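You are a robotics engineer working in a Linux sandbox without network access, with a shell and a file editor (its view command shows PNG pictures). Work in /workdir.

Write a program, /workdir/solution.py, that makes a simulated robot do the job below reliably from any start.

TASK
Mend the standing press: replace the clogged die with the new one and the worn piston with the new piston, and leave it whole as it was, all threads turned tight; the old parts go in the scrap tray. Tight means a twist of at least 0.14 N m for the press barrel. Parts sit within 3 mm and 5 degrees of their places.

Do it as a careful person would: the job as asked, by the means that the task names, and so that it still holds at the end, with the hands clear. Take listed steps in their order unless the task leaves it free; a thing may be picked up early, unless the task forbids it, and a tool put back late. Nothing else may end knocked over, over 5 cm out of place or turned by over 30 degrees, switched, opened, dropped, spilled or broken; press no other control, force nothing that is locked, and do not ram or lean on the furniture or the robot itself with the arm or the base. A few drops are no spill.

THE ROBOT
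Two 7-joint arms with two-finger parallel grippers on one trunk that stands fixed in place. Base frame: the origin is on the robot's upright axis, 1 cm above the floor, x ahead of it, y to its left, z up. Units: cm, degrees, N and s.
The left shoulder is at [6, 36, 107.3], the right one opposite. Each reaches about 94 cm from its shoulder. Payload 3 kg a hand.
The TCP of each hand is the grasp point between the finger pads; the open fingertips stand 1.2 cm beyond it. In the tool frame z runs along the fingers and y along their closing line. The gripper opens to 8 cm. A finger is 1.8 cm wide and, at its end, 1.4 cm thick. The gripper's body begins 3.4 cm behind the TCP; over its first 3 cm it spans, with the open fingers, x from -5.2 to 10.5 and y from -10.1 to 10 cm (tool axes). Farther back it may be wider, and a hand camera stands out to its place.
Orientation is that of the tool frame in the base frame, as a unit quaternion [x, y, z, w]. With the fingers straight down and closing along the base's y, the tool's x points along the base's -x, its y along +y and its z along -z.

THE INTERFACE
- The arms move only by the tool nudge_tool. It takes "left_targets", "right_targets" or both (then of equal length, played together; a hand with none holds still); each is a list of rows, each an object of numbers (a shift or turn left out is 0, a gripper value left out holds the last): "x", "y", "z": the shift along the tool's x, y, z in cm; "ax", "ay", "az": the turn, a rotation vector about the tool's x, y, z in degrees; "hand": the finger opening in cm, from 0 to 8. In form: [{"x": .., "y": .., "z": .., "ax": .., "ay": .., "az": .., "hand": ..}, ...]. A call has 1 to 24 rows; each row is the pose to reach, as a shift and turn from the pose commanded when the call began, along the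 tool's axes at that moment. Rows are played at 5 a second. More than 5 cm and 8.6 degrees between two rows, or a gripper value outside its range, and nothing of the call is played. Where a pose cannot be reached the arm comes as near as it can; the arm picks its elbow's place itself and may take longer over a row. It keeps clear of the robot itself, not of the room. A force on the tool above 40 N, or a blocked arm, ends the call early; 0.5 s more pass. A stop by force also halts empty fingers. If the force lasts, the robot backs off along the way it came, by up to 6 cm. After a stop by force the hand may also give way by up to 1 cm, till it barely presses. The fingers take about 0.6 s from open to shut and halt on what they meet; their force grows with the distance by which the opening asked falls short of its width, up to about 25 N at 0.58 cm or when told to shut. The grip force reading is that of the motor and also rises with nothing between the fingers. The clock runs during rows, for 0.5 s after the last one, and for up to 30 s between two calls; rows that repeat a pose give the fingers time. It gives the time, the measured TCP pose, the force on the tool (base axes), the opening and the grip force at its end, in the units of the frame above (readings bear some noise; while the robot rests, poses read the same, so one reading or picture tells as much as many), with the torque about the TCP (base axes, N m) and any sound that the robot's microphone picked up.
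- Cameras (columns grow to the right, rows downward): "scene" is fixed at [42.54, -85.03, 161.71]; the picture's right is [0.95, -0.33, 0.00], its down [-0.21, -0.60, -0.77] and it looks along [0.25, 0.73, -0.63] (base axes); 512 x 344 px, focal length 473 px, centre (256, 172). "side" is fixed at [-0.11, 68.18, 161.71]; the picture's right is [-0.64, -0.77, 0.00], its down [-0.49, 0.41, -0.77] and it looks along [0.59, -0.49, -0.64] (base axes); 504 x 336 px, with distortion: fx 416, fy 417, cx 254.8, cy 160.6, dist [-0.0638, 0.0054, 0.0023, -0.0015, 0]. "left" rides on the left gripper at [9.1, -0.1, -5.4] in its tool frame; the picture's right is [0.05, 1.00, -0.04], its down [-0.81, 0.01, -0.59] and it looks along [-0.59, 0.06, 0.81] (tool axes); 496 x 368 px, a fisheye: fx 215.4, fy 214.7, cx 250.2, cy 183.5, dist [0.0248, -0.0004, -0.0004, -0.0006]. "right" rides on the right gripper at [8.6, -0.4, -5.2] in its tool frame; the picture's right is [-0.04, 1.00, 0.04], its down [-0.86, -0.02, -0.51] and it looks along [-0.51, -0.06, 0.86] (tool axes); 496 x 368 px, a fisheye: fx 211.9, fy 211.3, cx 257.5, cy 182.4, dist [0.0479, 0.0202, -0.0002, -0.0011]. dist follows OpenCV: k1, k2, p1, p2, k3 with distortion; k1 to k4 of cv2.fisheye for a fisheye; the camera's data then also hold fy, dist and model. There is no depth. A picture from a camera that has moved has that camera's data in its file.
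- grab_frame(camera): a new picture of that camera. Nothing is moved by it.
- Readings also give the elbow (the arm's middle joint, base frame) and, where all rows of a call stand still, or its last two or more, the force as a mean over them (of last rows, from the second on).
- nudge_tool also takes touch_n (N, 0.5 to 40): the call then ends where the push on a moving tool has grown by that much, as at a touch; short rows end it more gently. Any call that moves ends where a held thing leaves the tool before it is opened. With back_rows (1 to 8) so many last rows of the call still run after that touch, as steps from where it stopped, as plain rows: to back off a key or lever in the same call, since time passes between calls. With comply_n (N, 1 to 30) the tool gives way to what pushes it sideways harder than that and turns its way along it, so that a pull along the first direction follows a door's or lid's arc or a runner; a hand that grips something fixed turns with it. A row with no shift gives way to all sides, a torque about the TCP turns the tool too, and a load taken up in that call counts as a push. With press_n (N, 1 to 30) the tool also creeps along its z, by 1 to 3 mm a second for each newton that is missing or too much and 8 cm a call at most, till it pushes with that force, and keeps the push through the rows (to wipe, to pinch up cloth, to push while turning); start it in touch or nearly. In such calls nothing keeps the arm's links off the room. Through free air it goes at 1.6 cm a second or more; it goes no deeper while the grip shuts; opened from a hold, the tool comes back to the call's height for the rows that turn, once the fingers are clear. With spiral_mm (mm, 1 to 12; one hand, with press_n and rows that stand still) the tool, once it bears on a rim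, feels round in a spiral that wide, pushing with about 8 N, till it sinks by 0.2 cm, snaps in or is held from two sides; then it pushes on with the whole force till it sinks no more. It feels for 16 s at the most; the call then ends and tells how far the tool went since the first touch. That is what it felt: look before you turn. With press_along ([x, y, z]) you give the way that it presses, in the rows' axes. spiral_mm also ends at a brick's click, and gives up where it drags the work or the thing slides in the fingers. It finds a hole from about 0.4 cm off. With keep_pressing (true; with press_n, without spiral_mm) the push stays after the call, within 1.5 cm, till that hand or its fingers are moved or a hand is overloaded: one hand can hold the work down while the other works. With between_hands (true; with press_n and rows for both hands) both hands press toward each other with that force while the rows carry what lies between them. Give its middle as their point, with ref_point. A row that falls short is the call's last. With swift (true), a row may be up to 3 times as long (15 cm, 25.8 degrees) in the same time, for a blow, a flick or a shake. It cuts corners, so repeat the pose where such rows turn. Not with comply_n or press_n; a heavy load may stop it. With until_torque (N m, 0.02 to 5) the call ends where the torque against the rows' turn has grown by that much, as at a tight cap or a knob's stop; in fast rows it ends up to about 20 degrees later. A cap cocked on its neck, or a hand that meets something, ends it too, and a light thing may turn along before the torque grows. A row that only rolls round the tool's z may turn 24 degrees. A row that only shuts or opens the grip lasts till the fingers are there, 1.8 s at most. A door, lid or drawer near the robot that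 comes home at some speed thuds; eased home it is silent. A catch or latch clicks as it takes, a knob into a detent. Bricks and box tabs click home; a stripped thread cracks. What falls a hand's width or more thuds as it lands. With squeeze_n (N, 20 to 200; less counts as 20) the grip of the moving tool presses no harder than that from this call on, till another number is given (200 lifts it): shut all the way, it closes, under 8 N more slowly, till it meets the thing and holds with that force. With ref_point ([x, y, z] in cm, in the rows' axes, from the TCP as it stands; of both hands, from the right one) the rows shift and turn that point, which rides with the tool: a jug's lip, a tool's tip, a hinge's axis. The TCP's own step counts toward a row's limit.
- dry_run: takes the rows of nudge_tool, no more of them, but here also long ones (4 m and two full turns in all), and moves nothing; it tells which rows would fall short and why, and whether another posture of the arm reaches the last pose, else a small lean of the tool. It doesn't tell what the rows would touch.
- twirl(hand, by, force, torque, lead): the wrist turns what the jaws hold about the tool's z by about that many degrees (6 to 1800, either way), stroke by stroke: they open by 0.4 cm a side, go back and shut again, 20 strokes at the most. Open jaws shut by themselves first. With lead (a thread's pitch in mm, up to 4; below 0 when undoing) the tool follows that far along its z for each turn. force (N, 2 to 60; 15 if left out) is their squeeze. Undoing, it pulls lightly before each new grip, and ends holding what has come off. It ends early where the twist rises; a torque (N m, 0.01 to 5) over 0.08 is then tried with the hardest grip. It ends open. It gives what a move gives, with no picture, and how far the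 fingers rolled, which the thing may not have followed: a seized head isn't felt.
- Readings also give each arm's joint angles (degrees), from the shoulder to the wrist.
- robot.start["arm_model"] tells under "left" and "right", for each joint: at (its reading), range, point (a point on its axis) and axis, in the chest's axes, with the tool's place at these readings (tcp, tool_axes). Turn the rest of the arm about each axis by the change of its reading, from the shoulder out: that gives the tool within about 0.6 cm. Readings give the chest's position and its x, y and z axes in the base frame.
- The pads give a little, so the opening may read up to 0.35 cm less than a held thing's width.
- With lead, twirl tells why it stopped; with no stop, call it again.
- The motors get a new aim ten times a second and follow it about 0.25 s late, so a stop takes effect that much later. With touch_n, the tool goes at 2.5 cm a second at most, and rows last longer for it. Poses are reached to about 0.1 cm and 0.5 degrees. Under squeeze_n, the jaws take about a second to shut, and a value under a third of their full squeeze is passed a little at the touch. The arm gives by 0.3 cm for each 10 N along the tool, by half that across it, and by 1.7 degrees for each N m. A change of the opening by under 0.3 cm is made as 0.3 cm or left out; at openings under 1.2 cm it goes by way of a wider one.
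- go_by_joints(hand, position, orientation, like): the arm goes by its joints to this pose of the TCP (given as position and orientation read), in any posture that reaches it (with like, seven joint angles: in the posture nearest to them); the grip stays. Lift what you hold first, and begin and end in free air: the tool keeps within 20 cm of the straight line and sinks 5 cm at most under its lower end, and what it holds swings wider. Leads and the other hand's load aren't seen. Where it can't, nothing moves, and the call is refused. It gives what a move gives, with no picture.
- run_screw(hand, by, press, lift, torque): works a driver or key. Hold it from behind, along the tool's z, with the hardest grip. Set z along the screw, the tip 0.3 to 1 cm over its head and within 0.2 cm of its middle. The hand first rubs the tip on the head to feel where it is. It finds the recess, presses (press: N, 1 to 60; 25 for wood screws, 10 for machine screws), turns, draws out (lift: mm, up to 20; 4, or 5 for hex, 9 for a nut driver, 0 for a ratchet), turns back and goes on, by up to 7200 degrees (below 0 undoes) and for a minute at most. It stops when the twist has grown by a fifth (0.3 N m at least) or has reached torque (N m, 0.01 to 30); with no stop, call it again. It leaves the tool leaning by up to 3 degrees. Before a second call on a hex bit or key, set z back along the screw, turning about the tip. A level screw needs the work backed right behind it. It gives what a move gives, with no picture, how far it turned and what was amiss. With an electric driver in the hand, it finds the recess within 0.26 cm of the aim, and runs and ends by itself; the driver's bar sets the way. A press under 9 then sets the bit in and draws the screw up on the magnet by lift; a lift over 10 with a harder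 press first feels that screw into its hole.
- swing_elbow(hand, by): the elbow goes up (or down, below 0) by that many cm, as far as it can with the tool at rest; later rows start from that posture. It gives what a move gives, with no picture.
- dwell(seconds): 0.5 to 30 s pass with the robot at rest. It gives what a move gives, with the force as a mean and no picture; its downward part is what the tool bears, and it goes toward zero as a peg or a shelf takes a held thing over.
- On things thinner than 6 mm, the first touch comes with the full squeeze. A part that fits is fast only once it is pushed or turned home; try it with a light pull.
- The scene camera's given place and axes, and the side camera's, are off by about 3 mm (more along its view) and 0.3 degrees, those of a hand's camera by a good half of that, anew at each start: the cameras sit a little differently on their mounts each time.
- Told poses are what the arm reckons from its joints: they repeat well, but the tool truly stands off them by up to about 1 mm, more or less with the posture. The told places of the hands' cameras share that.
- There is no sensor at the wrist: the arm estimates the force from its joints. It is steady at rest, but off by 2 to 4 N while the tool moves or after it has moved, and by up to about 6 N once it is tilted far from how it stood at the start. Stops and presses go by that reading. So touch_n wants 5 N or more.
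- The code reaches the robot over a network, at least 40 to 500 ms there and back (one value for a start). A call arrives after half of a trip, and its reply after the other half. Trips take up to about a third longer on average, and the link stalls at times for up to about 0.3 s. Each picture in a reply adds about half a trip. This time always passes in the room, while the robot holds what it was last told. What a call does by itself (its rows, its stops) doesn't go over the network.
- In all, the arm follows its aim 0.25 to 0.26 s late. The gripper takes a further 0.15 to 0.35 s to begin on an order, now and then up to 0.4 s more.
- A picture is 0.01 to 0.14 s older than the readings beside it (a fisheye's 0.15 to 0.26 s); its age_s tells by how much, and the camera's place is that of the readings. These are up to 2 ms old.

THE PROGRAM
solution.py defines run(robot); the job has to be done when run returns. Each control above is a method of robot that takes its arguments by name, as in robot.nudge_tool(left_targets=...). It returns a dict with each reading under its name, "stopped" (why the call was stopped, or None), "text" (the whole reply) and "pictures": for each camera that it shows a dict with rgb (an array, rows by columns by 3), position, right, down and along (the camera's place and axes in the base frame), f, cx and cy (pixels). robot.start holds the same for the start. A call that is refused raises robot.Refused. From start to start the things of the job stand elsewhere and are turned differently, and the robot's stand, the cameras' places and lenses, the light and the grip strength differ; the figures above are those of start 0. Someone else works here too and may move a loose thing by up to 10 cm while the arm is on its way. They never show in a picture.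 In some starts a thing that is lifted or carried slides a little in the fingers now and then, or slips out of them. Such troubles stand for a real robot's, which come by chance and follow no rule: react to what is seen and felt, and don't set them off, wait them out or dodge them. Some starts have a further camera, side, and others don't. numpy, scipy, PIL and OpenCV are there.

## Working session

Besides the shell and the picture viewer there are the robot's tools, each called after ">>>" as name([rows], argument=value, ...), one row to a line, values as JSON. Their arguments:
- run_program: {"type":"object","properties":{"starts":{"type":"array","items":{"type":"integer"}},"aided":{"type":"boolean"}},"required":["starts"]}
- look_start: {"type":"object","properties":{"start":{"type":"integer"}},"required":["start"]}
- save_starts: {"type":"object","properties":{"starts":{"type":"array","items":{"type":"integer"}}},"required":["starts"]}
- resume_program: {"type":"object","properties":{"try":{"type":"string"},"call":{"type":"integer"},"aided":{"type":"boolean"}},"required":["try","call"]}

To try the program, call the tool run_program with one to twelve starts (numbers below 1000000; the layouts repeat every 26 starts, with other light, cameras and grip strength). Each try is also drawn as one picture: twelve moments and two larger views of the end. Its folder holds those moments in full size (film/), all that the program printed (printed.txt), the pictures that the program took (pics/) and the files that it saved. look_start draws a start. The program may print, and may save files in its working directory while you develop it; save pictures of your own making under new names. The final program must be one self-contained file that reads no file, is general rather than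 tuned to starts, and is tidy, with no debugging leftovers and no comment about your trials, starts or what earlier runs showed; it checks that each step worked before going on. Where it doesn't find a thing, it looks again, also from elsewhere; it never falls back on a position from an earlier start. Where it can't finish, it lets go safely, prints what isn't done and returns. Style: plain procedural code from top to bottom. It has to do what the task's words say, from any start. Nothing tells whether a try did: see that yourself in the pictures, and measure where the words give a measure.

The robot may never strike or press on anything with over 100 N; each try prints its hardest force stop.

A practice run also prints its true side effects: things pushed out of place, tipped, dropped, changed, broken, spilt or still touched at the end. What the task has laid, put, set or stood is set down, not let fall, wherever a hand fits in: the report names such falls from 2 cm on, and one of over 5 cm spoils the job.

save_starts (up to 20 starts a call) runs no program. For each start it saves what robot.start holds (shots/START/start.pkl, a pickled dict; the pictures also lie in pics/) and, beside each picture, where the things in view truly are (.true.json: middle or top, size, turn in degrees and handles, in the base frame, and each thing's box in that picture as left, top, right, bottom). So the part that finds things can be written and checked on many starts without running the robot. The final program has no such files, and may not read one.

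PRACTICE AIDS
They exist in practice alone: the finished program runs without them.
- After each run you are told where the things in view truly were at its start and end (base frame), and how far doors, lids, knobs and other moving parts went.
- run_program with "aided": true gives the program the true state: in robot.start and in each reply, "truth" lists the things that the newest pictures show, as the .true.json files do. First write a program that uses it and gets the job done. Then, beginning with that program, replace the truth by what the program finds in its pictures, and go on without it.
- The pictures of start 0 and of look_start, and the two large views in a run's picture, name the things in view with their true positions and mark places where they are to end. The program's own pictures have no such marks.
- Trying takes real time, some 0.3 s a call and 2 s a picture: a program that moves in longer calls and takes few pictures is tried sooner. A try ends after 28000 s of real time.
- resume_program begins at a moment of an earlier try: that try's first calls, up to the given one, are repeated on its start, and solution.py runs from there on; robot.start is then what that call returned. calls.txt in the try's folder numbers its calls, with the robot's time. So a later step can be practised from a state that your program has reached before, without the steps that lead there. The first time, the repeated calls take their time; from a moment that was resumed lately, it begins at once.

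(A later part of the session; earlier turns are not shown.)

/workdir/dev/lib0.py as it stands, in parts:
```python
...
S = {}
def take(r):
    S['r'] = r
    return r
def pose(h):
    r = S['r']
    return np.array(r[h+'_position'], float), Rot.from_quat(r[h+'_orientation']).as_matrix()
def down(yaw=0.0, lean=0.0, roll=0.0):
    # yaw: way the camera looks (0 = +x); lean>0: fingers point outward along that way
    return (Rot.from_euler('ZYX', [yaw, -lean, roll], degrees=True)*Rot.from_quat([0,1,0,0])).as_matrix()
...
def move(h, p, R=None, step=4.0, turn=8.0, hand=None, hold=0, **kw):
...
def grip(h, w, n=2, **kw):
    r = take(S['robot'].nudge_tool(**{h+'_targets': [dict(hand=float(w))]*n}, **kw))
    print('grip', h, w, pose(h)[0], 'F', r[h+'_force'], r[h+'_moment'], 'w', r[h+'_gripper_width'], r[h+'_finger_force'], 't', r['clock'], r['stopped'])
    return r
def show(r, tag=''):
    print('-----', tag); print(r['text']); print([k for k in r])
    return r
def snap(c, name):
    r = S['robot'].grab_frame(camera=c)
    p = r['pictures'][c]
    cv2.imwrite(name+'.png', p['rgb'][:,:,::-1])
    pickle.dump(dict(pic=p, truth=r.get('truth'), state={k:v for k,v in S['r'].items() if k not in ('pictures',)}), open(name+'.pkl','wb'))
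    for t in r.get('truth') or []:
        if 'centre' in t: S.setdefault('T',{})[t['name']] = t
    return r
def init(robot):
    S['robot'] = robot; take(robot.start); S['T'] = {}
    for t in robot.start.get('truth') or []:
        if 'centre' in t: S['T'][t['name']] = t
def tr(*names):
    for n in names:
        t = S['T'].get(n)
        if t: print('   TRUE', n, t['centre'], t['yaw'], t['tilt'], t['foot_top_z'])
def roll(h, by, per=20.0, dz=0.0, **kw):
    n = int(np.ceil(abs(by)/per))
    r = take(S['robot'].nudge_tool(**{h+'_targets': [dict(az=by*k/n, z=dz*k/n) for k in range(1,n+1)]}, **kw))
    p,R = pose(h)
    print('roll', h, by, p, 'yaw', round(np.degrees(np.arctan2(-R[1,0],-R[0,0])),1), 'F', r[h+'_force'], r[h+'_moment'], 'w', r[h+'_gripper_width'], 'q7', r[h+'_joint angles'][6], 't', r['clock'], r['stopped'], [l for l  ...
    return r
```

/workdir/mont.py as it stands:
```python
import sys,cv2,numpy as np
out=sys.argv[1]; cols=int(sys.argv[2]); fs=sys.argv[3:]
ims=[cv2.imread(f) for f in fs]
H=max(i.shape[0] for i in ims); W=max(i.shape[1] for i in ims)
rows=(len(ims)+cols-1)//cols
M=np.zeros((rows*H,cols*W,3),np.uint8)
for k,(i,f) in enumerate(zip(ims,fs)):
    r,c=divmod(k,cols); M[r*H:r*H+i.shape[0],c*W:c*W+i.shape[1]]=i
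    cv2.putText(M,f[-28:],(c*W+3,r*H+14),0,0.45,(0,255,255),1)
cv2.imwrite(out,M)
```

View /workdir/v/a.png

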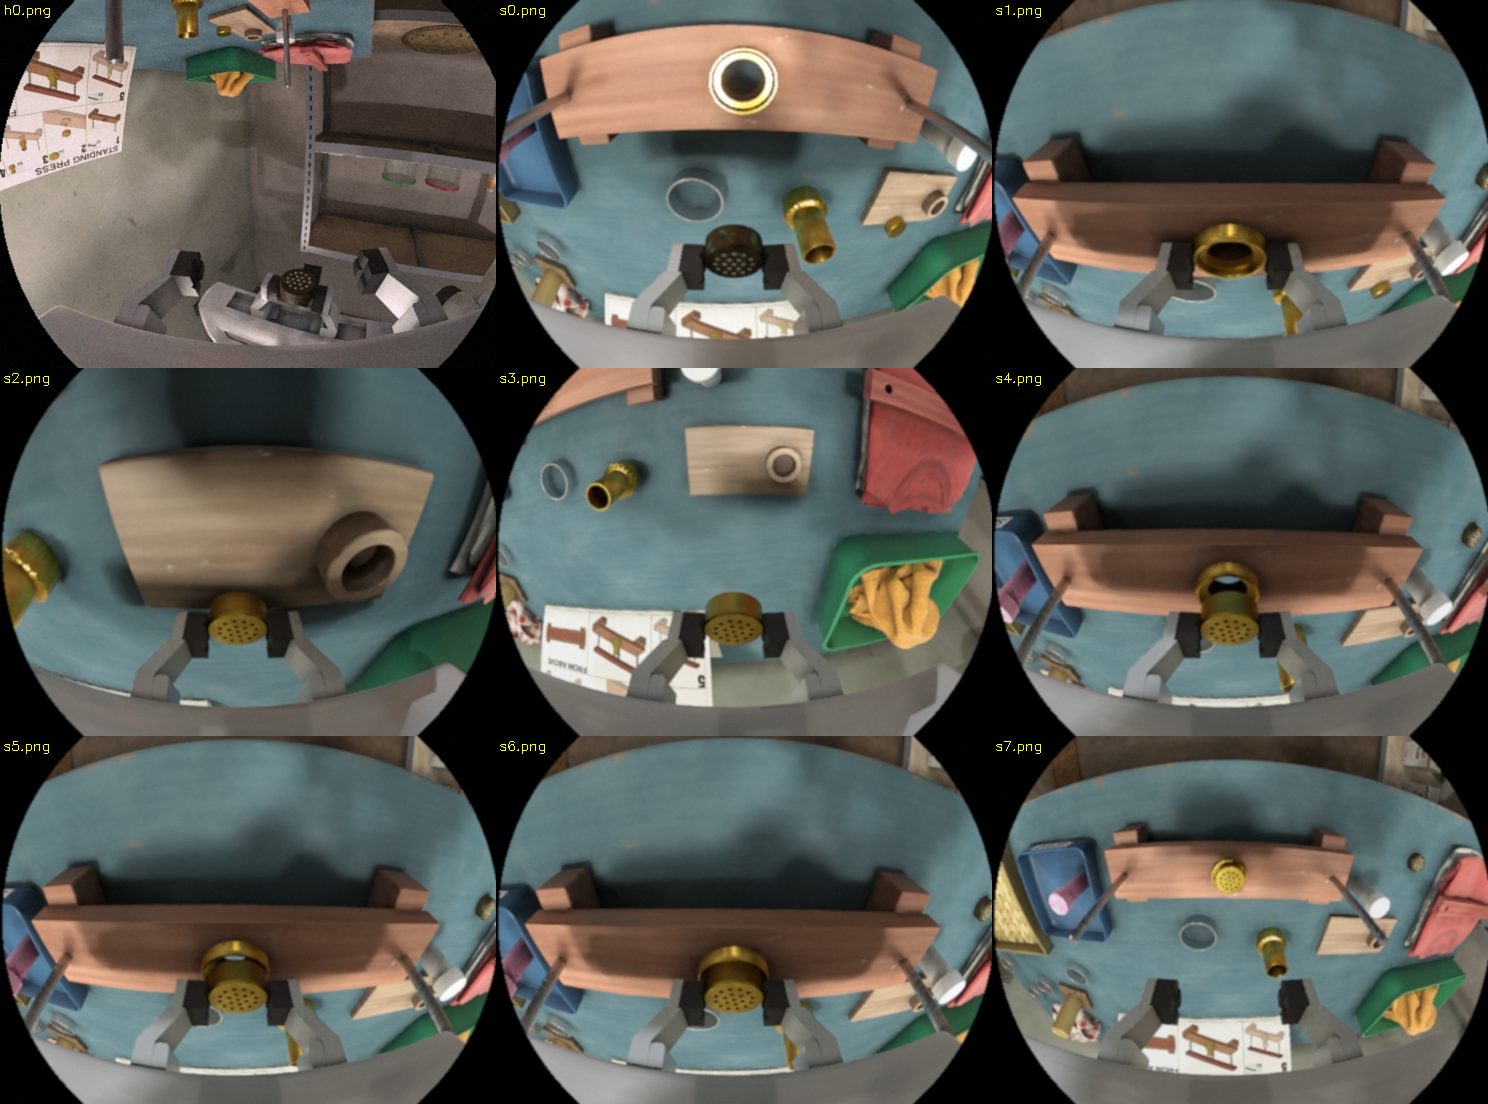

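```bash
cd /workdir; grep -E " (253.4|254.2) s" runs/008_start0/calls.txt; cat >> dev/lib0.py <<'E'
def spiral(h, mm=4, press=8, **kw):
    r = take(S['robot'].nudge_tool(**{h+'_targets': [{}]*4}, press_n=press, spiral_mm=mm, **kw))
    print('spiral', h, pose(h)[0], 'F', r[h+'_force'], r[h+'_moment'], 'w', r[h+'_gripper_width'], 't', r['clock'], r['stopped'], [l for l in r['text'].split('\n') if not l.startswith(('left_','right_','chest','clock','stop'))], [k for k in r if not k.startswith(('left_','right_','chest','clock','stop'))])
    return r
E
cat > dev/e7.py <<'E'
def run(robot):
    init(robot); T = S['T']
    yaw = 3
    def P(z):
        c = T['press stand']['centre']
        return np.array([c[0], c[1], z])
    snap('left','x')
    for off in ([0.3,0,0], [0,0.3,0], [-0.15,-0.1,0], [0,0,0]):
        move('left', P(80.6)+off, down(yaw)); snap('left','s4'); tr('new die', 'press stand')
        spiral('left'); snap('left','s5'); tr('new die', 'press stand')
        if any(off): move('left', pose('left')[0]+[0,0,1.2], down(yaw), step=0.3)
    grip('left', 5, 1)
    move('left', P(92), down(yaw)); snap('left','s7'); tr('new die', 'press stand')
    move('left', [78,17,92], down(-20))
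    move('left', [78,17,81], down(-20))
    move('left', [78,17,79.2], down(-20), step=0.5)
    grip('left', 0, 1)
    move('left', [78,17,97], down(-20))
    move('left', P(97), down(100))
    move('left', P(86.3)+[0.2,0.2,0], down(100)); snap('left','x'); tr('press barrel', 'press stand')
    move('left', P(85)+[0.2,0.2,0], down(100), step=0.2, touch_n=6); snap('left','x'); tr('press barrel', 'press stand')
    spiral('left'); snap('left','s8'); tr('press barrel', 'press stand')
    for k in range(7):
        if k:
            grip('left', 0, 1)
        take(robot.nudge_tool(left_targets=[{}]*4, press_n=10))
        r = roll('left', 240, 10, press_n=10, until_torque=0.25)
        snap('left','x'); tr('press barrel','press stand')
        if r['stopped']: 
            for j in range(12):
                roll('left', 2, 1, press_n=10); snap('left','x'); tr('press barrel','press stand')
            break
        grip('left', 5, 1)
        roll('left', -240)
        move('left', P(T['press barrel']['foot_top_z'][1]-0.4), down(100))
E
cat dev/lib0.py dev/e7.py > solution.py
```

```text
174 253.4 s nudge_tool
175 254.2 s nudge_tool
```

>>> resume_program(try="008_start0", call=175, aided=true)

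```text
start 0: the program ran to its end; ended at 445 s after 90 calls; force stops 1, the hardest at 40 N; side effects: hp barrel is still touched; picture: runs/009_start0/film.png
truly, at the start (base frame, cm): press stand middle [66.0, 9.6, 80.5], turned -87.0 degrees; new die middle [80.2, 30.3, 74.9], turned -109.0 degrees; new piston middle [67.2, 27.4, 76.4], turned -162.0 degrees; press bar middle [66.0, 9.6, 86.7], turned -87.0 degrees; press barrel middle [66.0, 9.6, 80.8], turned -87.0 degrees; worn piston middle [66.0, 9.6, 82.7], turned -87.0 degrees; scrap tray top [71.0, -13.9, 73.5], turned -90.0 degrees; scrap tray middle [71.0, -13.9, 74.6], turned -90.0 degrees; metal ring mould middle [77.0, 6.4, 74.0], turned -95.0 degrees
truly, at the end (base frame, cm): press stand middle [66.4, 10.5, 80.5], turned -92.0 degrees; new die middle [66.3, 10.5, 78.6], turned -102.0 degrees; new piston middle [67.2, 27.4, 76.4], turned -162.0 degrees; press bar middle [66.0, 55.0, 77.9], turned -88.0 degrees; press barrel middle [66.4, 10.5, 80.8], turned -33.0 degrees; clogged die middle [62.1, 37.1, 73.7], turned -180.0 degrees; worn piston middle [69.0, -9.7, 76.9], turned -112.0 degrees; scrap tray top [71.0, -13.9, 73.5], turned -90.0 degrees; metal ring mould middle [77.0, 6.4, 74.0], turned -95.0 degrees; spares block middle [76.3, 31.9, 74.4], turned -88.0 degrees; scrap tray middle [71.0, -13.9, 74.6], turned -90.0 degrees; metal ring mould middle [90.2, -20.0, 74.0], turned -152.0 degrees; square tray middle [73.0, -36.6, 74.4], turned -85.0 degrees; folded red t-shirt middle [68.3, 54.2, 76.2], turned -84.0 degrees
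s stand [66.3, 10.5, 80.5] -92.0 0 [73.0, 88.0]
roll left 2 [66.33 10.33 83.55] yaw -87.9 F [-5.9, -0.1, 10.5] [0.07, -0.17, 0.31] w 3.02 q7 -54.2 t 434.8 None ['stops so far: 2, the hardest at 40 N']
   TRUE press barrel [66.3, 10.5, 80.8] -33.0 0 [77.5, 84.1]
   TRUE press stand [66.3, 10.5, 80.5] -92.0 0 [73.0, 88.0]
roll left 2 [66.32 10.27 83.54] yaw -90.2 F [-2.2, 0.7, 8.2] [-0.17, 0.02, 0.25] w 3.04 q7 -56.1 t 436.0 None ['stops so far: 2, the hardest at 40 N']
   TRUE press barrel [66.3, 10.5, 80.8] -33.0 0 [77.5, 84.1]
   TRUE press stand [66.3, 10.5, 80.5] -92.0 0 [73.0, 88.0]
roll left 2 [66.32 10.23 83.54] yaw -92.1 F [-3.4, -3.0, 10.5] [0.11, 0.18, 0.27] w 3.04 q7 -57.8 t 437.2 None ['stops so far: 2, the hardest at 40 N']
   TRUE press barrel [66.3, 10.5, 80.8] -33.0 0 [77.5, 84.1]
   TRUE press stand [66.3, 10.5, 80.5] -92.0 0 [73.0, 88.0]
roll left 2 [66.32 10.19 83.54] yaw -94.2 F [-3.6, -2.6, 11.5] [0.1, 0.22, 0.3] w 3.04 q7 -59.7 t 438.4 None ['stops so far: 2, the hardest at 40 N']
   TRUE press barrel [66.3, 10.5, 80.8] -33.0 0 [77.5, 84.1]
   TRUE press stand [66.3, 10.5, 80.5] -92.0 0 [73.0, 88.0]
roll left 2 [66.31 10.21 83.54] yaw -96.5 F [-2.6, -2.4, 8.8] [0.14, 0.14, 0.2] w 3.04 q7 -61.7 t 439.6 None ['stops so far: 2, the hardest at 40 N']
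   TRUE press barrel [66.3, 10.5, 80.8] -33.0 0 [77.5, 84.1]
   TRUE press stand [66.3, 10.5, 80.5] -92.0 0 [73.0, 88.0]
roll left 2 [66.3  10.2  83.54] yaw -98.4 F [-3.9, -1.2, 12.1] [0.1, 0.19, 0.15] w 3.02 q7 -63.3 t 440.8 None ['stops so far: 2, the hardest at 40 N']
   TRUE press barrel [66.3, 10.5, 80.8] -33.0 0 [77.5, 84.1]
   TRUE press stand [66.4, 10.5, 80.5] -92.0 0 [73.0, 88.0]
roll left 2 [66.3  10.23 83.54] yaw -100.1 F [-2.3, -0.5, 9.7] [-0.09, 0.16, 0.2] w 3.0 q7 -65.0 t 442.0 None ['stops so far: 2, the hardest at 40 N']
   TRUE press barrel [66.4, 10.5, 80.8] -33.0 0 [77.5, 84.1]
   TRUE press stand [66.4, 10.5, 80.5] -92.0 0 [73.0, 88.0]
roll left 2 [66.31 10.25 83.55] yaw -102.5 F [-3.8, -0.6, 9.3] [0.12, 0.21, 0.22] w 2.98 q7 -67.1 t 443.2 None ['stops so far: 2, the hardest at 40 N']
   TRUE press barrel [66.4, 10.5, 80.8] -33.0 0 [77.5, 84.1]
   TRUE press stand [66.4, 10.5, 80.5] -92.0 0 [73.0, 88.0]
roll left 2 [66.3  10.25 83.55] yaw -104.3 F [-3.5, -2.3, 7.7] [0.09, -0.06, 0.22] w 2.96 q7 -68.8 t 444.4 None ['stops so far: 2, the hardest at 40 N']
   TRUE press barrel [66.4, 10.5, 80.8] -33.0 0 [77.5, 84.1]
   TRUE press stand [66.4, 10.5, 80.5] -92.0 0 [73.0, 88.0]
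```

```bash
cd /workdir; cd runs/009_start0; sed -e 's/the force on the tool changed by as much.*/TOUCH/' -e 's/ None \[\]//' printed.txt | cut -c1-420
```

```text
move left [66.2  9.7 80.6] err [ 0.09 -0.02 -0.02] [0.11 0.35 0.44] F [-1.1, -0.2, -0.3] [0.06, -0.17, -0.03] w 2.82 25.1 t 255.2
   TRUE new die [66.3, 9.7, 79.4] -105.0 0 [78.7, 80.1]
   TRUE press stand [65.9, 9.7, 80.5] -87.0 0 [73.0, 88.0]
spiral left [66.35  9.55 79.51] F [0.5, 4.5, 8.0] [0.06, -0.32, -0.16] w 2.8 t 272.8 None ["left joints allow a turn about the tool's z of: [270.0, -120.0]", 'the left tool went since the first touch: [0.02, -0.11, -0.62]'] ['text', "left joints allow a turn about the tool's z of", 'the left tool went since the first touch', 'truth', 'pictures']
   TRUE new die [66.3, 9.6, 78.6] -102.0 0 [77.9, 79.3]
   TRUE press stand [66.3, 9.6, 80.5] -87.0 0 [73.0, 88.0]
move left [66.35  9.55 80.71] err [-0.15 -0.11 -0.18] [-0.13  0.46 -0.25] F [-0.7, -1.0, -1.2] [0.21, -0.05, 0.01] w 2.8 24.9 t 274.8
move left [66.3  9.9 80.6] err [-0.03 -0.08 -0.03] [ 0.24 -0.22  0.32] F [0.5, 1.1, 0.2] [-0.01, 0.04, -0.15] w 2.8 25.7 t 275.6
   TRUE new die [66.3, 9.8, 79.7] -102.0 1 [79.0, 80.4]
   TRUE press stand [66.1, 9.4, 80.5] -87.0 0 [73.0, 88.0]
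spiral left [66.1   9.98 79.5 ] F [-5.7, -0.8, 8.6] [0.08, -0.15, -0.07] w 2.8 t 293.4 None ["left joints allow a turn about the tool's z of: [270.0, -120.0]", 'the left tool went since the first touch: [-0.27, 0.2, -0.38]'] ['text', "left joints allow a turn about the tool's z of", 'the left tool went since the first touch', 'truth', 'pictures']
   TRUE new die [66.1, 10.0, 78.6] -101.0 0 [77.9, 79.3]
   TRUE press stand [66.0, 10.0, 80.5] -88.0 0 [73.0, 88.0]
move left [66.1   9.98 80.7 ] err [ 0.02  0.18 -0.29] [-0.01  0.34  0.09] F [1.0, 0.6, -0.5] [-0.02, 0.15, -0.09] w 2.8 25.2 t 295.2
move left [65.85  9.9  80.6 ] err [0.08 0.01 0.01] [-0.22 -0.24 -0.02] F [1.3, -0.5, -0.1] [0.15, 0.11, 0.02] w 2.8 25.0 t 296.0
   TRUE new die [65.9, 9.9, 79.7] -101.0 1 [79.0, 80.4]
   TRUE press stand [66.1, 10.1, 80.5] -88.0 0 [73.0, 88.0]
spiral left [66.14 10.35 79.5 ] F [-0.4, -0.7, 1.4] [0.18, -0.21, -0.04] w 2.8 t 303.9 stopped in row 4 (left hand): the force on the tool passed its limit at 40 N (the readings are from after the stop); the commanded pose is now the measured one ["left joints allow a turn about the tool's z of: [270.0, -120.0]", 'the left tool went since the first touch: [0.21, 0.47, -0.37]'] ['text', "left joints allow a turn about
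   TRUE new die [66.1, 10.3, 78.6] -101.0 1 [77.9, 79.3]
   TRUE press stand [66.1, 10.3, 80.5] -88.0 0 [73.0, 88.0]
move left [66.14 10.35 80.7 ] err [ 0.02 -0.01  0.05] [-0.01  0.23 -0.14] F [-0.8, 0.3, -0.6] [0.0, -0.12, 0.04] w 2.8 25.0 t 305.7
move left [66.1 10.3 80.6] err [ 0.   -0.05 -0.1 ] [-0.01  0.23 -0.14] F [-2.1, 1.4, -1.5] [-0.14, -0.15, -0.04] w 2.8 25.3 t 306.6
   TRUE new die [66.1, 10.2, 79.6] -101.0 1 [78.9, 80.3]
   TRUE press stand [66.1, 10.3, 80.5] -88.0 0 [73.0, 88.0]
spiral left [66.12 10.23 79.51] F [3.6, 0.2, 6.2] [0.31, 0.06, 0.07] w 2.8 t 324.5 None ["left joints allow a turn about the tool's z of: [270.0, -120.0]", 'the left tool went since the first touch: [-0.03, -0.02, 0.01]'] ['text', "left joints allow a turn about the tool's z of", 'the left tool went since the first touch', 'truth', 'pictures']
   TRUE new die [66.1, 10.2, 78.6] -100.0 1 [77.9, 79.3]
   TRUE press stand [66.1, 10.3, 80.5] -89.0 0 [73.0, 88.0]
grip left 5 [66.11 10.23 79.5 ] F [0.2, -0.3, -0.4] [0.19, -0.01, 0.07] w 5.0 0.0 t 326.8 None
move left [66.1 10.3 92. ] err [-0.18 -0.05 -0.27] [ 0.11  0.   -0.59] F [-0.6, -0.8, 0.3] [0.23, -0.09, -0.04] w 5.0 0.0 t 328.2
   TRUE new die [66.1, 10.2, 78.6] -100.0 0 [77.9, 79.3]
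   TRUE press stand [66.1, 10.3, 80.5] -89.0 0 [73.0, 88.0]
move left [78 17 92] err [-0.02  0.08 -0.02] [-0.15  0.49 -0.04] F [-0.6, -0.5, 0.2] [0.1, -0.15, -0.01] w 5.0 0.1 t 329.8
move left [78 17 81] err [ 0.05 -0.03  0.03] [ 0.19 -0.27  0.08] F [-1.1, -1.0, 0.6] [0.17, -0.17, 0.04] w 5.0 0.1 t 331.1
move left [78.  17.  79.2] err [ 0.    0.   -0.05] [-0.25 -0.07  0.19] F [-0.3, -1.1, 0.1] [0.16, 0.07, -0.04] w 5.0 0.0 t 332.5
grip left 0 [77.99 16.99 79.15] F [-0.4, -1.3, 0.1] [0.18, 0.02, -0.05] w 2.92 25.2 t 334.3 None
move left [78 17 97] err [-0.02  0.03 -0.04] [-0.23  0.04  0.19] F [-1.0, -0.4, -0.9] [0.22, -0.2, -0.01] w 2.92 24.9 t 335.9
move left [66.1 10.3 97. ] err [ 0.04 -0.02 -0.05] [ 0.09 -0.07 -0.43] F [0.1, -0.1, -1.4] [0.11, -0.08, -0.02] w 2.92 24.9 t 339.6
move left [66.3 10.5 86.3] err [-0.06  0.05  0.03] [ 0.01 -0.16  0.14] F [-0.9, -0.6, -1.2] [0.03, -0.15, -0.04] w 2.92 25.1 t 340.8
   TRUE press barrel [66.3, 10.6, 83.5] 25.0 0 [80.2, 86.8]
   TRUE press stand [66.1, 10.3, 80.5] -89.0 0 [73.0, 88.0]
move left [66.3 10.5 85. ] err [0.04 0.06 0.02] [ 0.1  -0.24  0.14] F [-0.4, 0.9, -1.9] [-0.13, -0.06, 0.0] w 2.92 25.0 t 343.0
   TRUE press barrel [66.4, 10.6, 82.2] 25.0 0 [78.9, 85.5]
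   TRUE press stand [66.1, 10.3, 80.5] -89.0 0 [73.0, 88.0]
spiral left [66.14 10.43 84.05] F [-2.2, -3.6, 5.8] [-0.01, -0.04, -0.1] w 2.94 t 360.6 None ["left joints allow a turn about the tool's z of: [360.0, -20.0]", 'the left tool went since the first touch: [-0.21, -0.12, -0.35]'] ['text', "left joints allow a turn about the tool's z of", 'the left tool went since the first touch', 'truth', 'pictures']
   TRUE press barrel [66.2, 10.4, 81.3] 25.0 0 [78.0, 84.6]
   TRUE press stand [66.2, 10.4, 80.5] -91.0 0 [73.0, 88.0]
roll left 240 [66.17 10.45 83.95] yaw -139.6 F [-1.6, -1.2, 9.0] [0.06, -0.15, -0.07] w 2.92 q7 -99.7 t 370.4 None ['stops so far: 2, the hardest at 40 N']
   TRUE press barrel [66.2, 10.5, 81.2] 145.0 0 [77.9, 84.5]
   TRUE press stand [66.2, 10.5, 80.5] -91.0 0 [73.0, 88.0]
grip left 5 [66.16 10.45 83.95] F [-0.5, 0.2, 1.4] [0.07, -0.04, -0.05] w 5.02 0.1 t 373.0 None
roll left -240 [66.17 10.64 83.51] yaw 100.5 F [-1.0, -0.3, -0.3] [0.1, -0.12, -0.05] w 5.02 q7 115.2 t 376.1 None ['stops so far: 2, the hardest at 40 N']
move left [66.2 10.5 84.1] err [ 0.    0.05 -0.05] [ 0.22  0.26 -0.34] F [0.4, 1.4, -0.1] [-0.14, 0.04, 0.02] w 5.02 0.0 t 376.9
grip left 0 [66.18 10.53 84.09] F [0.3, 1.1, -0.3] [-0.12, 0.0, 0.02] w 2.94 24.9 t 378.6 None
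roll left 240 [66.13 10.38 84.  ] yaw -140.1 F [-3.9, 0.6, 10.6] [0.17, 0.18, -0.05] w 2.94 q7 -100.2 t 385.4 None ['stops so far: 2, the hardest at 40 N']
   TRUE press barrel [66.2, 10.5, 81.1] -95.0 0 [77.8, 84.4]
   TRUE press stand [66.2, 10.5, 80.5] -91.0 0 [73.0, 88.0]
grip left 5 [66.12 10.38 84.  ] F [0.4, 0.9, 0.7] [0.15, 0.07, -0.07] w 5.04 0.1 t 387.4 None
roll left -240 [66.22 10.6  83.53] yaw 100.3 F [-1.5, 0.4, 0.7] [0.01, -0.2, -0.12] w 5.04 q7 114.6 t 390.4 None ['stops so far: 2, the hardest at 40 N']
move left [66.2 10.5 84. ] err [-0.02 -0.04 -0.05] [ 0.    0.   -0.59] F [0.0, -0.9, -1.0] [0.05, 0.01, -0.06] w 5.04 0.0 t 391.2
grip left 0 [66.19 10.47 83.95] F [0.9, -0.7, -1.1] [0.1, 0.04, -0.06] w 2.94 25.1 t 392.4 None
roll left 240 [66.19 10.42 83.85] yaw -140.6 F [-1.1, -0.6, 9.3] [0.21, 0.05, -0.09] w 2.94 q7 -100.9 t 400.5 None ['stops so far: 2, the hardest at 40 N']
   TRUE press barrel [66.2, 10.5, 81.0] 25.0 0 [77.7, 84.3]
   TRUE press stand [66.2, 10.5, 80.5] -91.0 0 [73.0, 88.0]
grip left 5 [66.18 10.42 83.85] F [-0.4, -1.0, -0.5] [0.17, -0.1, -0.1] w 5.04 0.1 t 402.3 None
roll left -240 [66.19 10.46 83.34] yaw 99.8 F [0.6, -1.2, 0.8] [0.27, 0.07, -0.11] w 5.04 q7 113.8 t 405.5 None ['stops so far: 2, the hardest at 40 N']
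move left [66.2 10.5 83.9] err [-0.01 -0.03 -0.07] [-0.16 -0.01 -0.51] F [-2.1, 0.4, -0.7] [-0.02, -0.22, -0.04] w 5.04 0.1 t 406.3
grip left 0 [66.2  10.47 83.86] F [-1.9, 0.1, -0.6] [-0.06, -0.26, 0.05] w 2.92 24.6 t 408.0 None
roll left 240 [66.17 10.4  83.75] yaw -140.3 F [-3.9, 1.6, 9.4] [0.07, 0.04, -0.08] w 2.92 q7 -101.0 t 414.8 None ['stops so far: 2, the hardest at 40 N']
   TRUE press barrel [66.2, 10.4, 80.9] 145.0 0 [77.6, 84.2]
   TRUE press stand [66.2, 10.4, 80.5] -91.0 0 [73.0, 88.0]
grip left 5 [66.16 10.4  83.75] F [-0.5, 1.2, -0.7] [-0.04, -0.08, -0.05] w 5.02 0.1 t 416.6 None
roll left -240 [66.12 10.44 83.24] yaw 100.1 F [0.5, 0.2, 0.0] [0.18, 0.04, -0.02] w 5.02 q7 114.4 t 419.6 None ['stops so far: 2, the hardest at 40 N']
move left [66.2 10.4 83.8] err [0.05 0.02 0.04] [-0.24 -0.1  -0.67] F [-1.3, 0.2, -0.5] [0.05, -0.26, -0.18] w 5.02 0.0 t 420.4
grip left 0 [66.27 10.41 83.83] F [-1.3, -0.5, 0.1] [0.08, -0.18, -0.12] w 2.94 25.0 t 422.1 None
roll left 240 [66.28 10.44 83.65] yaw -80.4 F [-0.6, 2.5, -0.9] [-0.21, 0.04, 0.14] w 2.96 q7 -47.3 t 430.1 stopped in row 20 (left hand): the torque grew by the amount asked; the commanded pose is now the measured one ['stops so far: 2, the hardest at 40 N']
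   TRUE press barrel [66.3, 10.5, 80.8] -33.0 0 [77.5, 84.1]
   TRUE press stand [66.3, 10.5, 80.5] -91.0 0 [73.0, 88.0]
roll left 2 [66.31 10.4  83.62] yaw -82.1 F [-6.5, 2.7, 13.2] [0.06, 0.07, 0.32] w 2.98 q7 -49.1 t 431.2 None ['stops so far: 2, the hardest at 40 N']
   TRUE press barrel [66.3, 10.5, 80.8] -33.0 0 [77.5, 84.1]
   TRUE press stand [66.3, 10.5, 80.5] -92.0 0 [73.0, 88.0]
roll left 2 [66.32 10.37 83.59] yaw -84.3 F [-6.2, 0.7, 9.6] [0.06, -0.14, 0.32] w 3.0 q7 -51.0 t 432.4 None ['stops so far: 2, the hardest at 40 N']
   TRUE press barrel [66.3, 10.5, 80.8] -33.0 0 [77.5, 84.1]
   TRUE press stand [66.3, 10.5, 80.5] -92.0 0 [73.0, 88.0]
roll left 2 [66.32 10.36 83.56] yaw -86.1 F [-5.5, 0.8, 10.0] [-0.04, -0.02, 0.34] w 3.0 q7 -52.6 t 433.6 None ['stops so far: 2, the hardest at 40 N']
   TRUE press barrel [66.3, 10.5, 80.8] -33.0 0 [77.5, 84.1]
   TRUE press stand [66.3, 10.5, 80.5] -92.0 0 [73.0, 88.0]
roll left 2 [66.33 10.33 83.55] yaw -87.9 F [-5.9, -0.1, 10.5] [0.07, -0.17, 0.31] w 3.02 q7 -54.2 t 434.8 None ['stops so far: 2, the hardest at 40 N']
   TRUE press barrel [66.3, 10.5, 80.8] -33.0 0 [77.5, 84.1]
   TRUE press stand [66.3, 10.5, 80.5] -92.0 0 [73.0, 88.0]
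roll left 2 [66.32 10.27 83.54] yaw -90.2 F [-2.2, 0.7, 8.2] [-0.17, 0.02, 0.25] w 3.04 q7 -56.1 t 436.0 None ['stops so far: 2, the hardest at 40 N']
   TRUE press barrel [66.3, 10.5, 80.8] -33.0 0 [77.5, 84.1]
   TRUE press stand [66.3, 10.5, 80.5] -92.0 0 [73.0, 88.0]
roll left 2 [66.32 10.23 83.54] yaw -92.1 F [-3.4, -3.0, 10.5] [0.11, 0.18, 0.27] w 3.04 q7 -57.8 t 437.2 None ['stops so far: 2, the hardest at 40 N']
   TRUE press barrel [66.3, 10.5, 80.8] -33.0 0 [77.5, 84.1]
   TRUE press stand [66.3, 10.5, 80.5] -92.0 0 [73.0, 88.0]
roll left 2 [66.32 10.19 83.54] yaw -94.2 F [-3.6, -2.6, 11.5] [0.1, 0.22, 0.3] w 3.04 q7 -59.7 t 438.4 None ['stops so far: 2, the hardest at 40 N']
   TRUE press barrel [66.3, 10.5, 80.8] -33.0 0 [77.5, 84.1]
   TRUE press stand [66.3, 10.5, 80.5] -92.0 0 [73.0, 88.0]
roll left 2 [66.31 10.21 83.54] yaw -96.5 F [-2.6, -2.4, 8.8] [0.14, 0.14, 0.2] w 3.04 q7 -61.7 t 439.6 None ['stops so far: 2, the hardest at 40 N']
   TRUE press barrel [66.3, 10.5, 80.8] -33.0 0 [77.5, 84.1]
   TRUE press stand [66.3, 10.5, 80.5] -92.0 0 [73.0, 88.0]
roll left 2 [66.3  10.2  83.54] yaw -98.4 F [-3.9, -1.2, 12.1] [0.1, 0.19, 0.15] w 3.02 q7 -63.3 t 440.8 None ['stops so far: 2, the hardest at 40 N']
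   TRUE press barrel [66.3, 10.5, 80.8] -33.0 0 [77.5, 84.1]
   TRUE press stand [66.4, 10.5, 80.5] -92.0 0 [73.0, 88.0]
roll left 2 [66.3  10.23 83.54] yaw -100.1 F [-2.3, -0.5, 9.7] [-0.09, 0.16, 0.2] w 3.0 q7 -65.0 t 442.0 None ['stops so far: 2, the hardest at 40 N']
   TRUE press barrel [66.4, 10.5, 80.8] -33.0 0 [77.5, 84.1]
   TRUE press stand [66.4, 10.5, 80.5] -92.0 0 [73.0, 88.0]
roll left 2 [66.31 10.25 83.55] yaw -102.5 F [-3.8, -0.6, 9.3] [0.12, 0.21, 0.22] w 2.98 q7 -67.1 t 443.2 None ['stops so far: 2, the hardest at 40 N']
   TRUE press barrel [66.4, 10.5, 80.8] -33.0 0 [77.5, 84.1]
   TRUE press stand [66.4, 10.5, 80.5] -92.0 0 [73.0, 88.0]
roll left 2 [66.3  10.25 83.55] yaw -104.3 F [-3.5, -2.3, 7.7] [0.09, -0.06, 0.22] w 2.96 q7 -68.8 t 444.4 None ['stops so far: 2, the hardest at 40 N']
   TRUE press barrel [66.4, 10.5, 80.8] -33.0 0 [77.5, 84.1]
   TRUE press stand [66.4, 10.5, 80.5] -92.0 0 [73.0, 88.0]
```

```bash
cd /workdir; cat > dev/e8.py <<'E'
def run(robot):
    init(robot); T = S['T']
    move('right', [45,-30,105], down(0))
    move('left', [70,15,100], down(0))
    for tgt,y in (([66,10,95],-90), ([66.2,10,95],-90.5), ([66.2,9.9,94],-90), ([70,12,95],0)):
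        for k in range(4): move('left', tgt, down(y))
    move('left', [80,16,95], down(-14), hand=3)
    move('left', [80,16,75.5], down(-14))
    move('left', [80,16,73], down(-14), step=0.1, touch_n=5)
    for L in (25,35,45,55):
        z = 73+max(1.5, 10.5*np.sin(np.radians(L))-3.4*np.cos(np.radians(L)))
        move('left', [90,15,z+6], down(-14,L))
        move('left', [90,15,z+1.5], down(-14,L))
        move('left', [90,15,73], down(-14,L), step=0.1, touch_n=6); print('LEAN',L,'pred',z,'got',pose('left')[0][2]); snap('scene','l%d'%L)
    move('left', [80,20,100], down(-14,0))
    move('left', [80,20,100], down(-104,0))
    move('left', [80,20,100], down(-194,0))
    for L in (35,45,55,65):
        z = 73+max(1.5, 5.2*np.sin(np.radians(L))-3.4*np.cos(np.radians(L)))
        move('left', [93,16,z+6], down(-194,-L))
        move('left', [93,16,z+1.5], down(-194,-L))
        move('left', [93,16,73], down(-194,-L), step=0.1, touch_n=6); print('LEAN',-L,'pred',z,'got',pose('left')[0][2]); snap('scene','m%d'%L)
    move('left', [85,20,100], down(-194,-30))
    show(robot.dry_run(left_targets=[dict(z=30)]))
E
cat dev/lib0.py dev/e8.py > solution.py
```

```text
(no output)
```

>>> run_program(starts=[0], aided=true)

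```text
start 0: the program crashed; ended at 91 s after 63 calls; force stops 0; side effects: hp bar is still touched; picture: runs/010_start0/film.png
truly, at the start (base frame, cm): press stand middle [66.0, 9.6, 80.5], turned -87.0 degrees; new die middle [80.2, 30.3, 74.9], turned -109.0 degrees; new piston middle [67.2, 27.4, 76.4], turned -162.0 degrees; press bar middle [66.0, 9.6, 86.7], turned -87.0 degrees; press barrel middle [66.0, 9.6, 80.8], turned -87.0 degrees; worn piston middle [66.0, 9.6, 82.7], turned -87.0 degrees; scrap tray top [71.0, -13.9, 73.5], turned -90.0 degrees; scrap tray middle [71.0, -13.9, 74.6], turned -90.0 degrees; metal ring mould middle [77.0, 6.4, 74.0], turned -95.0 degrees
truly, at the end (base frame, cm): press stand middle [57.6, 9.0, 80.6], turned -60.0 degrees; new die middle [80.2, 30.3, 74.9], turned -109.0 degrees; new piston middle [67.2, 27.4, 76.4], turned -162.0 degrees; press bar middle [57.3, 8.9, 86.9], turned -60.0 degrees; press barrel middle [57.6, 9.0, 80.9], turned -60.0 degrees; worn piston middle [57.5, 8.9, 82.7], turned -59.0 degrees; scrap tray top [71.0, -13.9, 73.5], turned -90.0 degrees; metal ring mould middle [77.0, 6.4, 74.0], turned -95.0 degrees; leaflet middle [113.4, 6.2, 86.3], turned -85.0 degrees; spares block middle [76.3, 31.9, 74.4], turned -88.0 degrees; metal ring mould middle [90.2, -20.0, 74.0], turned -152.0 degrees; scrap tray middle [71.0, -13.9, 74.6], turned -90.0 degrees; square tray middle [73.0, -36.6, 74.4], turned -85.0 degrees; ring post middle [100.6, -26.1, 78.8], turned -101.0 degrees; green washing tub middle [94.6, 60.5, 76.8], turned -85.0 degrees
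ft [93 16 73] err [-0.53  0.1   4.33] [-0.09 -0.07  0.12] F [-0.1, -1.5, 1.8] [0.3, 0.12, 0.11] w 2.98 0.1 t 71.1 None []
LEAN -35 pred 74.5 got 77.33
move left [93.  16.  80.5] err [-0.04  0.05 -0.02] [0.21 0.11 0.04] F [0.0, 1.0, 1.5] [-0.06, 0.17, 0.01] w 2.98 0.0 t 72.5 None []
move left [93. 16. 76.] err [ 0.64 -0.29  2.88] [-0.82 -1.27  0.3 ] F [1.5, -0.2, 1.6] [0.12, 0.09, -0.03] w 2.98 0.1 t 74.2 stopped in row 2 (left hand): the arm was blocked (forearm on something outside); the commanded pose is now the measured one []
move left [93 16 73] err [ 0.76 -0.17  5.91] [-1.17 -2.    0.31] F [-0.9, 0.6, 1.1] [-0.09, 0.06, -0.11] w 2.98 0.0 t 78.5 stopped in row 18 (left hand): the arm was blocked (forearm on something outside); the commanded pose is now the measured one []
LEAN -45 pred 74.5 got 78.91
move left [93.   16.   81.31] err [-0.02  0.09 -0.19] [0.06 0.31 0.03] F [-0.1, -2.2, -0.4] [0.17, 0.11, 0.26] w 2.98 0.0 t 79.7 None []
move left [93.   16.   76.81] err [-0.2   0.04  0.04] [0.04 0.16 0.02] F [-1.0, -0.7, 1.2] [0.15, 0.06, -0.04] w 2.98 0.1 t 81.3 None []
move left [93 16 73] err [-0.31  0.    3.42] [-0.   -0.19  0.03] F [-0.8, -0.2, 1.0] [0.11, 0.06, 0.02] w 2.98 0.0 t 83.7 None []
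LEAN -55 pred 75.3094307467092 got 76.42
move left [93.   16.   82.28] err [ 0.02  0.14 -0.13] [ 0.15 -0.09  0.07] F [-2.1, -0.7, 1.5] [0.16, 0.03, 0.17] w 2.98 0.1 t 85.7 None []
move left [93.   16.   77.78] err [-0.03  0.05  1.84] [-0.23  0.21  0.08] F [-0.9, -1.0, 0.9] [0.27, 0.07, 0.2] w 2.98 0.0 t 86.7 None []
Traceback (most recent call last):
  File "solution.py", line 96, in run
    move('left', [93,16,73], down(-194,-L), step=0.1, touch_n=6); print('LEAN',-L,'pred',z,'got',pose('left')[0][2]); snap('scene','m%d'%L)
    ~~~~^^^^^^^^^^^^^^^^^^^^^^^^^^^^^^^^^^^^^^^^^^^^^^^^^^^^^^^^
  File "solution.py", line 37, in move
    r = take(S['robot'].nudge_tool(**{h+'_targets': rel(h, rows[i:i+20], hand)}, **kw))
             ~~~~~~~~~~~~~~~~~~~~~^^^^^^^^^^^^^^^^^^^^^^^^^^^^^^^^^^^^^^^^^^^^^^^^^^^^
Refused: row 1 steps farther than a row can; nothing moved
```

```bash
cd /workdir; cd runs/010_start0; sed -e 's/the force on the tool changed by as much.*/TOUCH/' -e 's/ None \[\]//' printed.txt | cut -c1-160; python3 ../../mont.py ../../v/a.png 2 l45.png l55.png m45.png m65.png
```

```text
move right [ 45 -30 105] err [-0.03 -0.01 -0.03] [ 0.23 -0.11  0.  ] F [-0.6, 0.3, -0.2] [0.01, -0.01, -0.05] w 8.0 0.2 t 1.6
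move left [ 70  15 100] err [ 0.02 -0.08  0.07] [0.11 0.23 0.  ] F [0.8, -1.0, 1.0] [0.24, 0.08, -0.06] w 8.0 0.1 t 3.6
move left [66 10 95] err [-0.02  0.07 -0.05] [-0.08 -0.24 -0.  ] F [-0.5, 0.3, -0.5] [0.0, 0.07, 0.13] w 8.0 0.1 t 6.6
move left [66 10 95] err [-0.03 -0.01  0.03] [-0.08 -0.24 -0.  ] F [1.1, -0.1, 1.2] [0.06, 0.15, 0.0] w 8.0 0.0 t 7.4
move left [66 10 95] err [ 0.05 -0.04 -0.03] [ 0.16  0.32 -0.  ] F [0.3, 0.2, 0.8] [0.05, -0.04, 0.03] w 8.0 0.0 t 8.2
move left [66 10 95] err [-0.03 -0.04  0.03] [ 0.   -0.16 -0.  ] F [0.6, 0.3, -0.4] [0.1, 0.02, 0.05] w 8.0 0.1 t 9.1
move left [66.2 10.  95. ] err [-0.04  0.04  0.02] [-0.08 -0.24  0.01] F [0.4, 0.9, 1.2] [-0.01, 0.07, 0.04] w 8.0 0.0 t 9.9
move left [66.2 10.  95. ] err [ 0.06  0.02 -0.03] [0.08 0.24 0.01] F [0.8, 0.6, 1.1] [-0.07, 0.1, -0.06] w 8.0 0.1 t 10.7
move left [66.2 10.  95. ] err [ 0.04  0.03 -0.03] [0.08 0.24 0.01] F [1.3, 0.7, 0.1] [-0.09, 0.14, -0.07] w 8.0 0.1 t 11.5
move left [66.2 10.  95. ] err [-0.05 -0.07  0.01] [-0.08 -0.24  0.01] F [-0.4, -0.7, -0.7] [0.07, -0.04, -0.06] w 8.0 0.0 t 12.3
move left [66.2  9.9 94. ] err [-0.04  0.03  0.03] [ 0.08  0.24 -0.  ] F [-0.5, 0.4, -0.7] [-0.01, -0.05, 0.08] w 8.0 0.0 t 13.1
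move left [66.2  9.9 94. ] err [ 0.06 -0.01  0.07] [-0.16 -0.32 -0.  ] F [0.5, -0.7, 0.0] [0.2, -0.03, 0.06] w 8.0 0.0 t 13.9
move left [66.2  9.9 94. ] err [-0.02  0.04 -0.08] [ 0.08  0.24 -0.  ] F [0.2, -0.9, -0.1] [0.21, 0.08, 0.05] w 8.0 0.0 t 14.7
move left [66.2  9.9 94. ] err [0.06 0.02 0.05] [-0.16 -0.32 -0.  ] F [-0.3, -0.1, 0.4] [0.2, 0.1, -0.04] w 8.0 0.1 t 15.5
move left [70 12 95] err [-0.04 -0.02 -0.03] [-0.23  0.    0.34] F [-1.0, -1.1, 2.8] [0.2, -0.29, 0.0] w 8.0 0.1 t 18.6
move left [70 12 95] err [ 0.02  0.   -0.05] [ 0.23  0.23 -0.34] F [-0.8, -0.4, 1.3] [0.04, -0.14, -0.01] w 8.0 0.1 t 19.4
move left [70 12 95] err [ 0.04 -0.03  0.08] [ 0.11 -0.34 -0.34] F [0.4, 1.9, 0.8] [-0.18, -0.03, -0.14] w 8.0 0.1 t 20.2
move left [70 12 95] err [-0.08  0.07 -0.05] [-0.23  0.34  0.34] F [0.3, 1.8, 1.9] [-0.12, -0.01, 0.1] w 8.0 0.1 t 21.0
move left [80 16 95] err [ 0.05 -0.07  0.  ] [ 0.34 -0.04 -0.14] F [-0.5, -0.7, -0.5] [0.05, -0.07, -0.05] w 2.98 0.0 t 22.7
move left [80.  16.  75.5] err [-0.06 -0.11 -0.01] [-0.36 -0.07 -0.14] F [-0.2, -0.1, -0.9] [0.15, 0.01, 0.0] w 2.98 0.1 t 24.5
move left [80 16 73] err [-0.03  0.01  1.27] [0.03 0.23 0.11] F [0.3, 1.2, 0.3] [-0.08, -0.02, 0.08] w 2.98 0.1 t 28.6 stopped in row 17 (left hand): TOUCH
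move left [90.  15.  80.5] err [0.03 0.   0.01] [ 0.15 -0.04  0.03] F [0.1, -0.1, 0.7] [0.11, 0.09, -0.1] w 2.98 0.1 t 30.0
move left [90. 15. 76.] err [0.06 0.   0.06] [ 0.14 -0.15  0.04] F [0.9, 0.4, 0.0] [-0.03, 0.1, -0.02] w 2.98 0.0 t 31.1
move left [90 15 73] err [0.19 0.18 2.16] [-0.24 -0.8   0.32] F [1.0, -0.3, 0.3] [0.05, 0.02, 0.03] w 2.98 0.0 t 36.5
LEAN 25 pred 74.5 got 75.16
move left [90.   15.   82.24] err [-0.36 -0.06 -1.16] [-0.17  0.78 -0.06] F [0.7, -0.2, 0.6] [0.19, -0.07, 0.06] w 2.98 0.0 t 37.9
move left [90.   15.   77.74] err [-0.05 -0.18  2.37] [-0.07  0.07  0.12] F [-0.2, -1.9, 0.8] [0.2, 0.12, 0.07] w 2.98 0.1 t 38.9 stopped in row 1 (left hand): 
move left [90 15 73] err [ 0.63 -0.29  7.31] [-0.66 -1.17  0.35] F [0.2, -1.0, 2.5] [0.1, 0.15, 0.19] w 2.98 0.1 t 42.6 stopped in row 16 (left hand): the arm w
LEAN 35 pred 76.23743563110341 got 80.31
move left [90.   15.   84.02] err [-0.12  0.06 -0.21] [ 0.13  0.33 -0.02] F [1.6, 0.2, 1.6] [0.16, 0.24, 0.02] w 2.98 0.1 t 43.9
move left [90.   15.   79.52] err [0.5 0.  4.6] [-0.31 -0.75  0.1 ] F [-0.3, -0.5, 0.2] [0.08, -0.02, 0.0] w 2.98 0.2 t 44.9 stopped in row 2 (left hand): the a
move left [90 15 73] err [ 0.91  0.   11.31] [-0.62 -1.7   0.27] F [1.3, 0.7, -0.8] [0.0, 0.1, 0.02] w 2.98 0.1 t 48.1 stopped in row 13 (left hand): the arm wa
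LEAN 45 pred 78.02045814642449 got 84.31
move left [90.   15.   85.65] err [0.62 0.06 1.26] [-0.    0.68  0.22] F [0.6, 1.3, 0.6] [-0.18, 0.11, -0.08] w 2.98 0.1 t 49.5 stopped in row 2 (left hand): th
move left [90.   15.   81.15] err [1.   0.11 6.07] [-0.62 -0.53  0.37] F [-1.0, 0.6, 0.6] [0.09, 0.03, 0.04] w 2.98 0.1 t 50.4 stopped in row 2 (left hand): the
move left [90 15 73] err [ 1.43  0.14 14.45] [-1.13 -1.71  0.84] F [-1.0, 0.0, -0.3] [0.06, -0.05, 0.1] w 2.98 0.0 t 54.0 stopped in row 15 (left hand): the arm
LEAN 55 pred 79.65093658144086 got 87.45
move left [ 80  20 100] err [ 0.02  0.   -0.07] [ 0.36  0.07 -0.01] F [0.2, 1.0, -0.3] [-0.13, 0.02, -0.06] w 2.98 0.1 t 56.5
move left [ 80  20 100] err [ 0.    0.11 -0.1 ] [ 0.04  0.32 -0.29] F [-0.3, 1.1, 0.2] [-0.11, 0.01, 0.01] w 2.98 0.1 t 59.5
move left [ 80  20 100] err [-0.01 -0.13  0.01] [-0.16 -0.33 -0.01] F [0.6, 0.0, 1.0] [0.16, 0.04, 0.05] w 2.98 0.1 t 62.5
move left [93.  16.  80.5] err [-0.09  0.06  0.03] [-0.24  0.2  -0.06] F [0.1, 0.6, 0.7] [0.06, 0.11, -0.06] w 2.98 0.0 t 64.6
move left [93. 16. 76.] err [-0.13  0.06  3.1 ] [-0.04  0.07  0.02] F [-0.5, 0.4, -0.1] [0.12, -0.13, 0.0] w 2.98 0.0 t 65.6
move left [93 16 73] err [-0.53  0.1   4.33] [-0.09 -0.07  0.12] F [-0.1, -1.5, 1.8] [0.3, 0.12, 0.11] w 2.98 0.1 t 71.1
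LEAN -35 pred 74.5 got 77.33
move left [93.  16.  80.5] err [-0.04  0.05 -0.02] [0.21 0.11 0.04] F [0.0, 1.0, 1.5] [-0.06, 0.17, 0.01] w 2.98 0.0 t 72.5
move left [93. 16. 76.] err [ 0.64 -0.29  2.88] [-0.82 -1.27  0.3 ] F [1.5, -0.2, 1.6] [0.12, 0.09, -0.03] w 2.98 0.1 t 74.2 stopped in row 2 (left hand): the a
move left [93 16 73] err [ 0.76 -0.17  5.91] [-1.17 -2.    0.31] F [-0.9, 0.6, 1.1] [-0.09, 0.06, -0.11] w 2.98 0.0 t 78.5 stopped in row 18 (left hand): the ar
LEAN -45 pred 74.5 got 78.91
move left [93.   16.   81.31] err [-0.02  0.09 -0.19] [0.06 0.31 0.03] F [-0.1, -2.2, -0.4] [0.17, 0.11, 0.26] w 2.98 0.0 t 79.7
move left [93.   16.   76.81] err [-0.2   0.04  0.04] [0.04 0.16 0.02] F [-1.0, -0.7, 1.2] [0.15, 0.06, -0.04] w 2.98 0.1 t 81.3
move left [93 16 73] err [-0.31  0.    3.42] [-0.   -0.19  0.03] F [-0.8, -0.2, 1.0] [0.11, 0.06, 0.02] w 2.98 0.0 t 83.7
LEAN -55 pred 75.3094307467092 got 76.42
move left [93.   16.   82.28] err [ 0.02  0.14 -0.13] [ 0.15 -0.09  0.07] F [-2.1, -0.7, 1.5] [0.16, 0.03, 0.17] w 2.98 0.1 t 85.7
move left [93.   16.   77.78] err [-0.03  0.05  1.84] [-0.23  0.21  0.08] F [-0.9, -1.0, 0.9] [0.27, 0.07, 0.2] w 2.98 0.0 t 86.7
Traceback (most recent call last):
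  File "solution.py", line 96, in run
    move('left', [93,16,73], down(-194,-L), step=0.1, touch_n=6); print('LEAN',-L,'pred',z,'got',pose('left')[0][2]); snap('scene','m%d'%L)
    ~~~~^^^^^^^^^^^^^^^^^^^^^^^^^^^^^^^^^^^^^^^^^^^^^^^^^^^^^^^^
  File "solution.py", line 37, in move
    r = take(S['robot'].nudge_tool(**{h+'_targets': rel(h, rows[i:i+20], hand)}, **kw))
             ~~~~~~~~~~~~~~~~~~~~~^^^^^^^^^^^^^^^^^^^^^^^^^^^^^^^^^^^^^^^^^^^^^^^^^^^^
Refused: row 1 steps farther than a row can; nothing moved[ WARN:0@0.017] global loadsave.cpp:275 findDecoder imread_('m65.png'): can't open/read file: check file path/integrity
Traceback (most recent call last):
  File "/workdir/runs/010_start0/../../mont.py", line 4, in <module>
    H=max(i.shape[0] for i in ims); W=max(i.shape[1] for i in ims)
  File "/workdir/runs/010_start0/../../mont.py", line 4, in <genexpr>
    H=max(i.shape[0] for i in ims); W=max(i.shape[1] for i in ims)
          ^^^^^^^
AttributeError: 'NoneType' object has no attribute 'shape'
```

```bash
cd /workdir; grep stopped runs/010_start0/printed.txt | sed 's/.*stopped/stopped/' | cut -c1-250
```

```text
stopped in row 17 (left hand): the force on the tool changed by as much as was asked; the commanded pose now lies on the row's line, as far along as the tool got []
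stopped in row 1 (left hand): the arm was blocked (forearm on something outside); the commanded pose is now the measured one []
stopped in row 16 (left hand): the arm was blocked (forearm on something outside); the commanded pose is now the measured one []
stopped in row 2 (left hand): the arm was blocked (forearm on something outside); the commanded pose is now the measured one []
stopped in row 13 (left hand): the arm was blocked (forearm on something outside); the commanded pose is now the measured one []
stopped in row 2 (left hand): the arm was blocked (forearm on something outside); the commanded pose is now the measured one []
stopped in row 2 (left hand): the arm was blocked (forearm on something outside); the commanded pose is now the measured one []
stopped in row 15 (left hand): the arm was blocked (forearm on something outside); the commanded pose is now the measured one []
stopped in row 2 (left hand): the arm was blocked (forearm on something outside); the commanded pose is now the measured one []
stopped in row 18 (left hand): the arm was blocked (forearm on something outside); the commanded pose is now the measured one []
```

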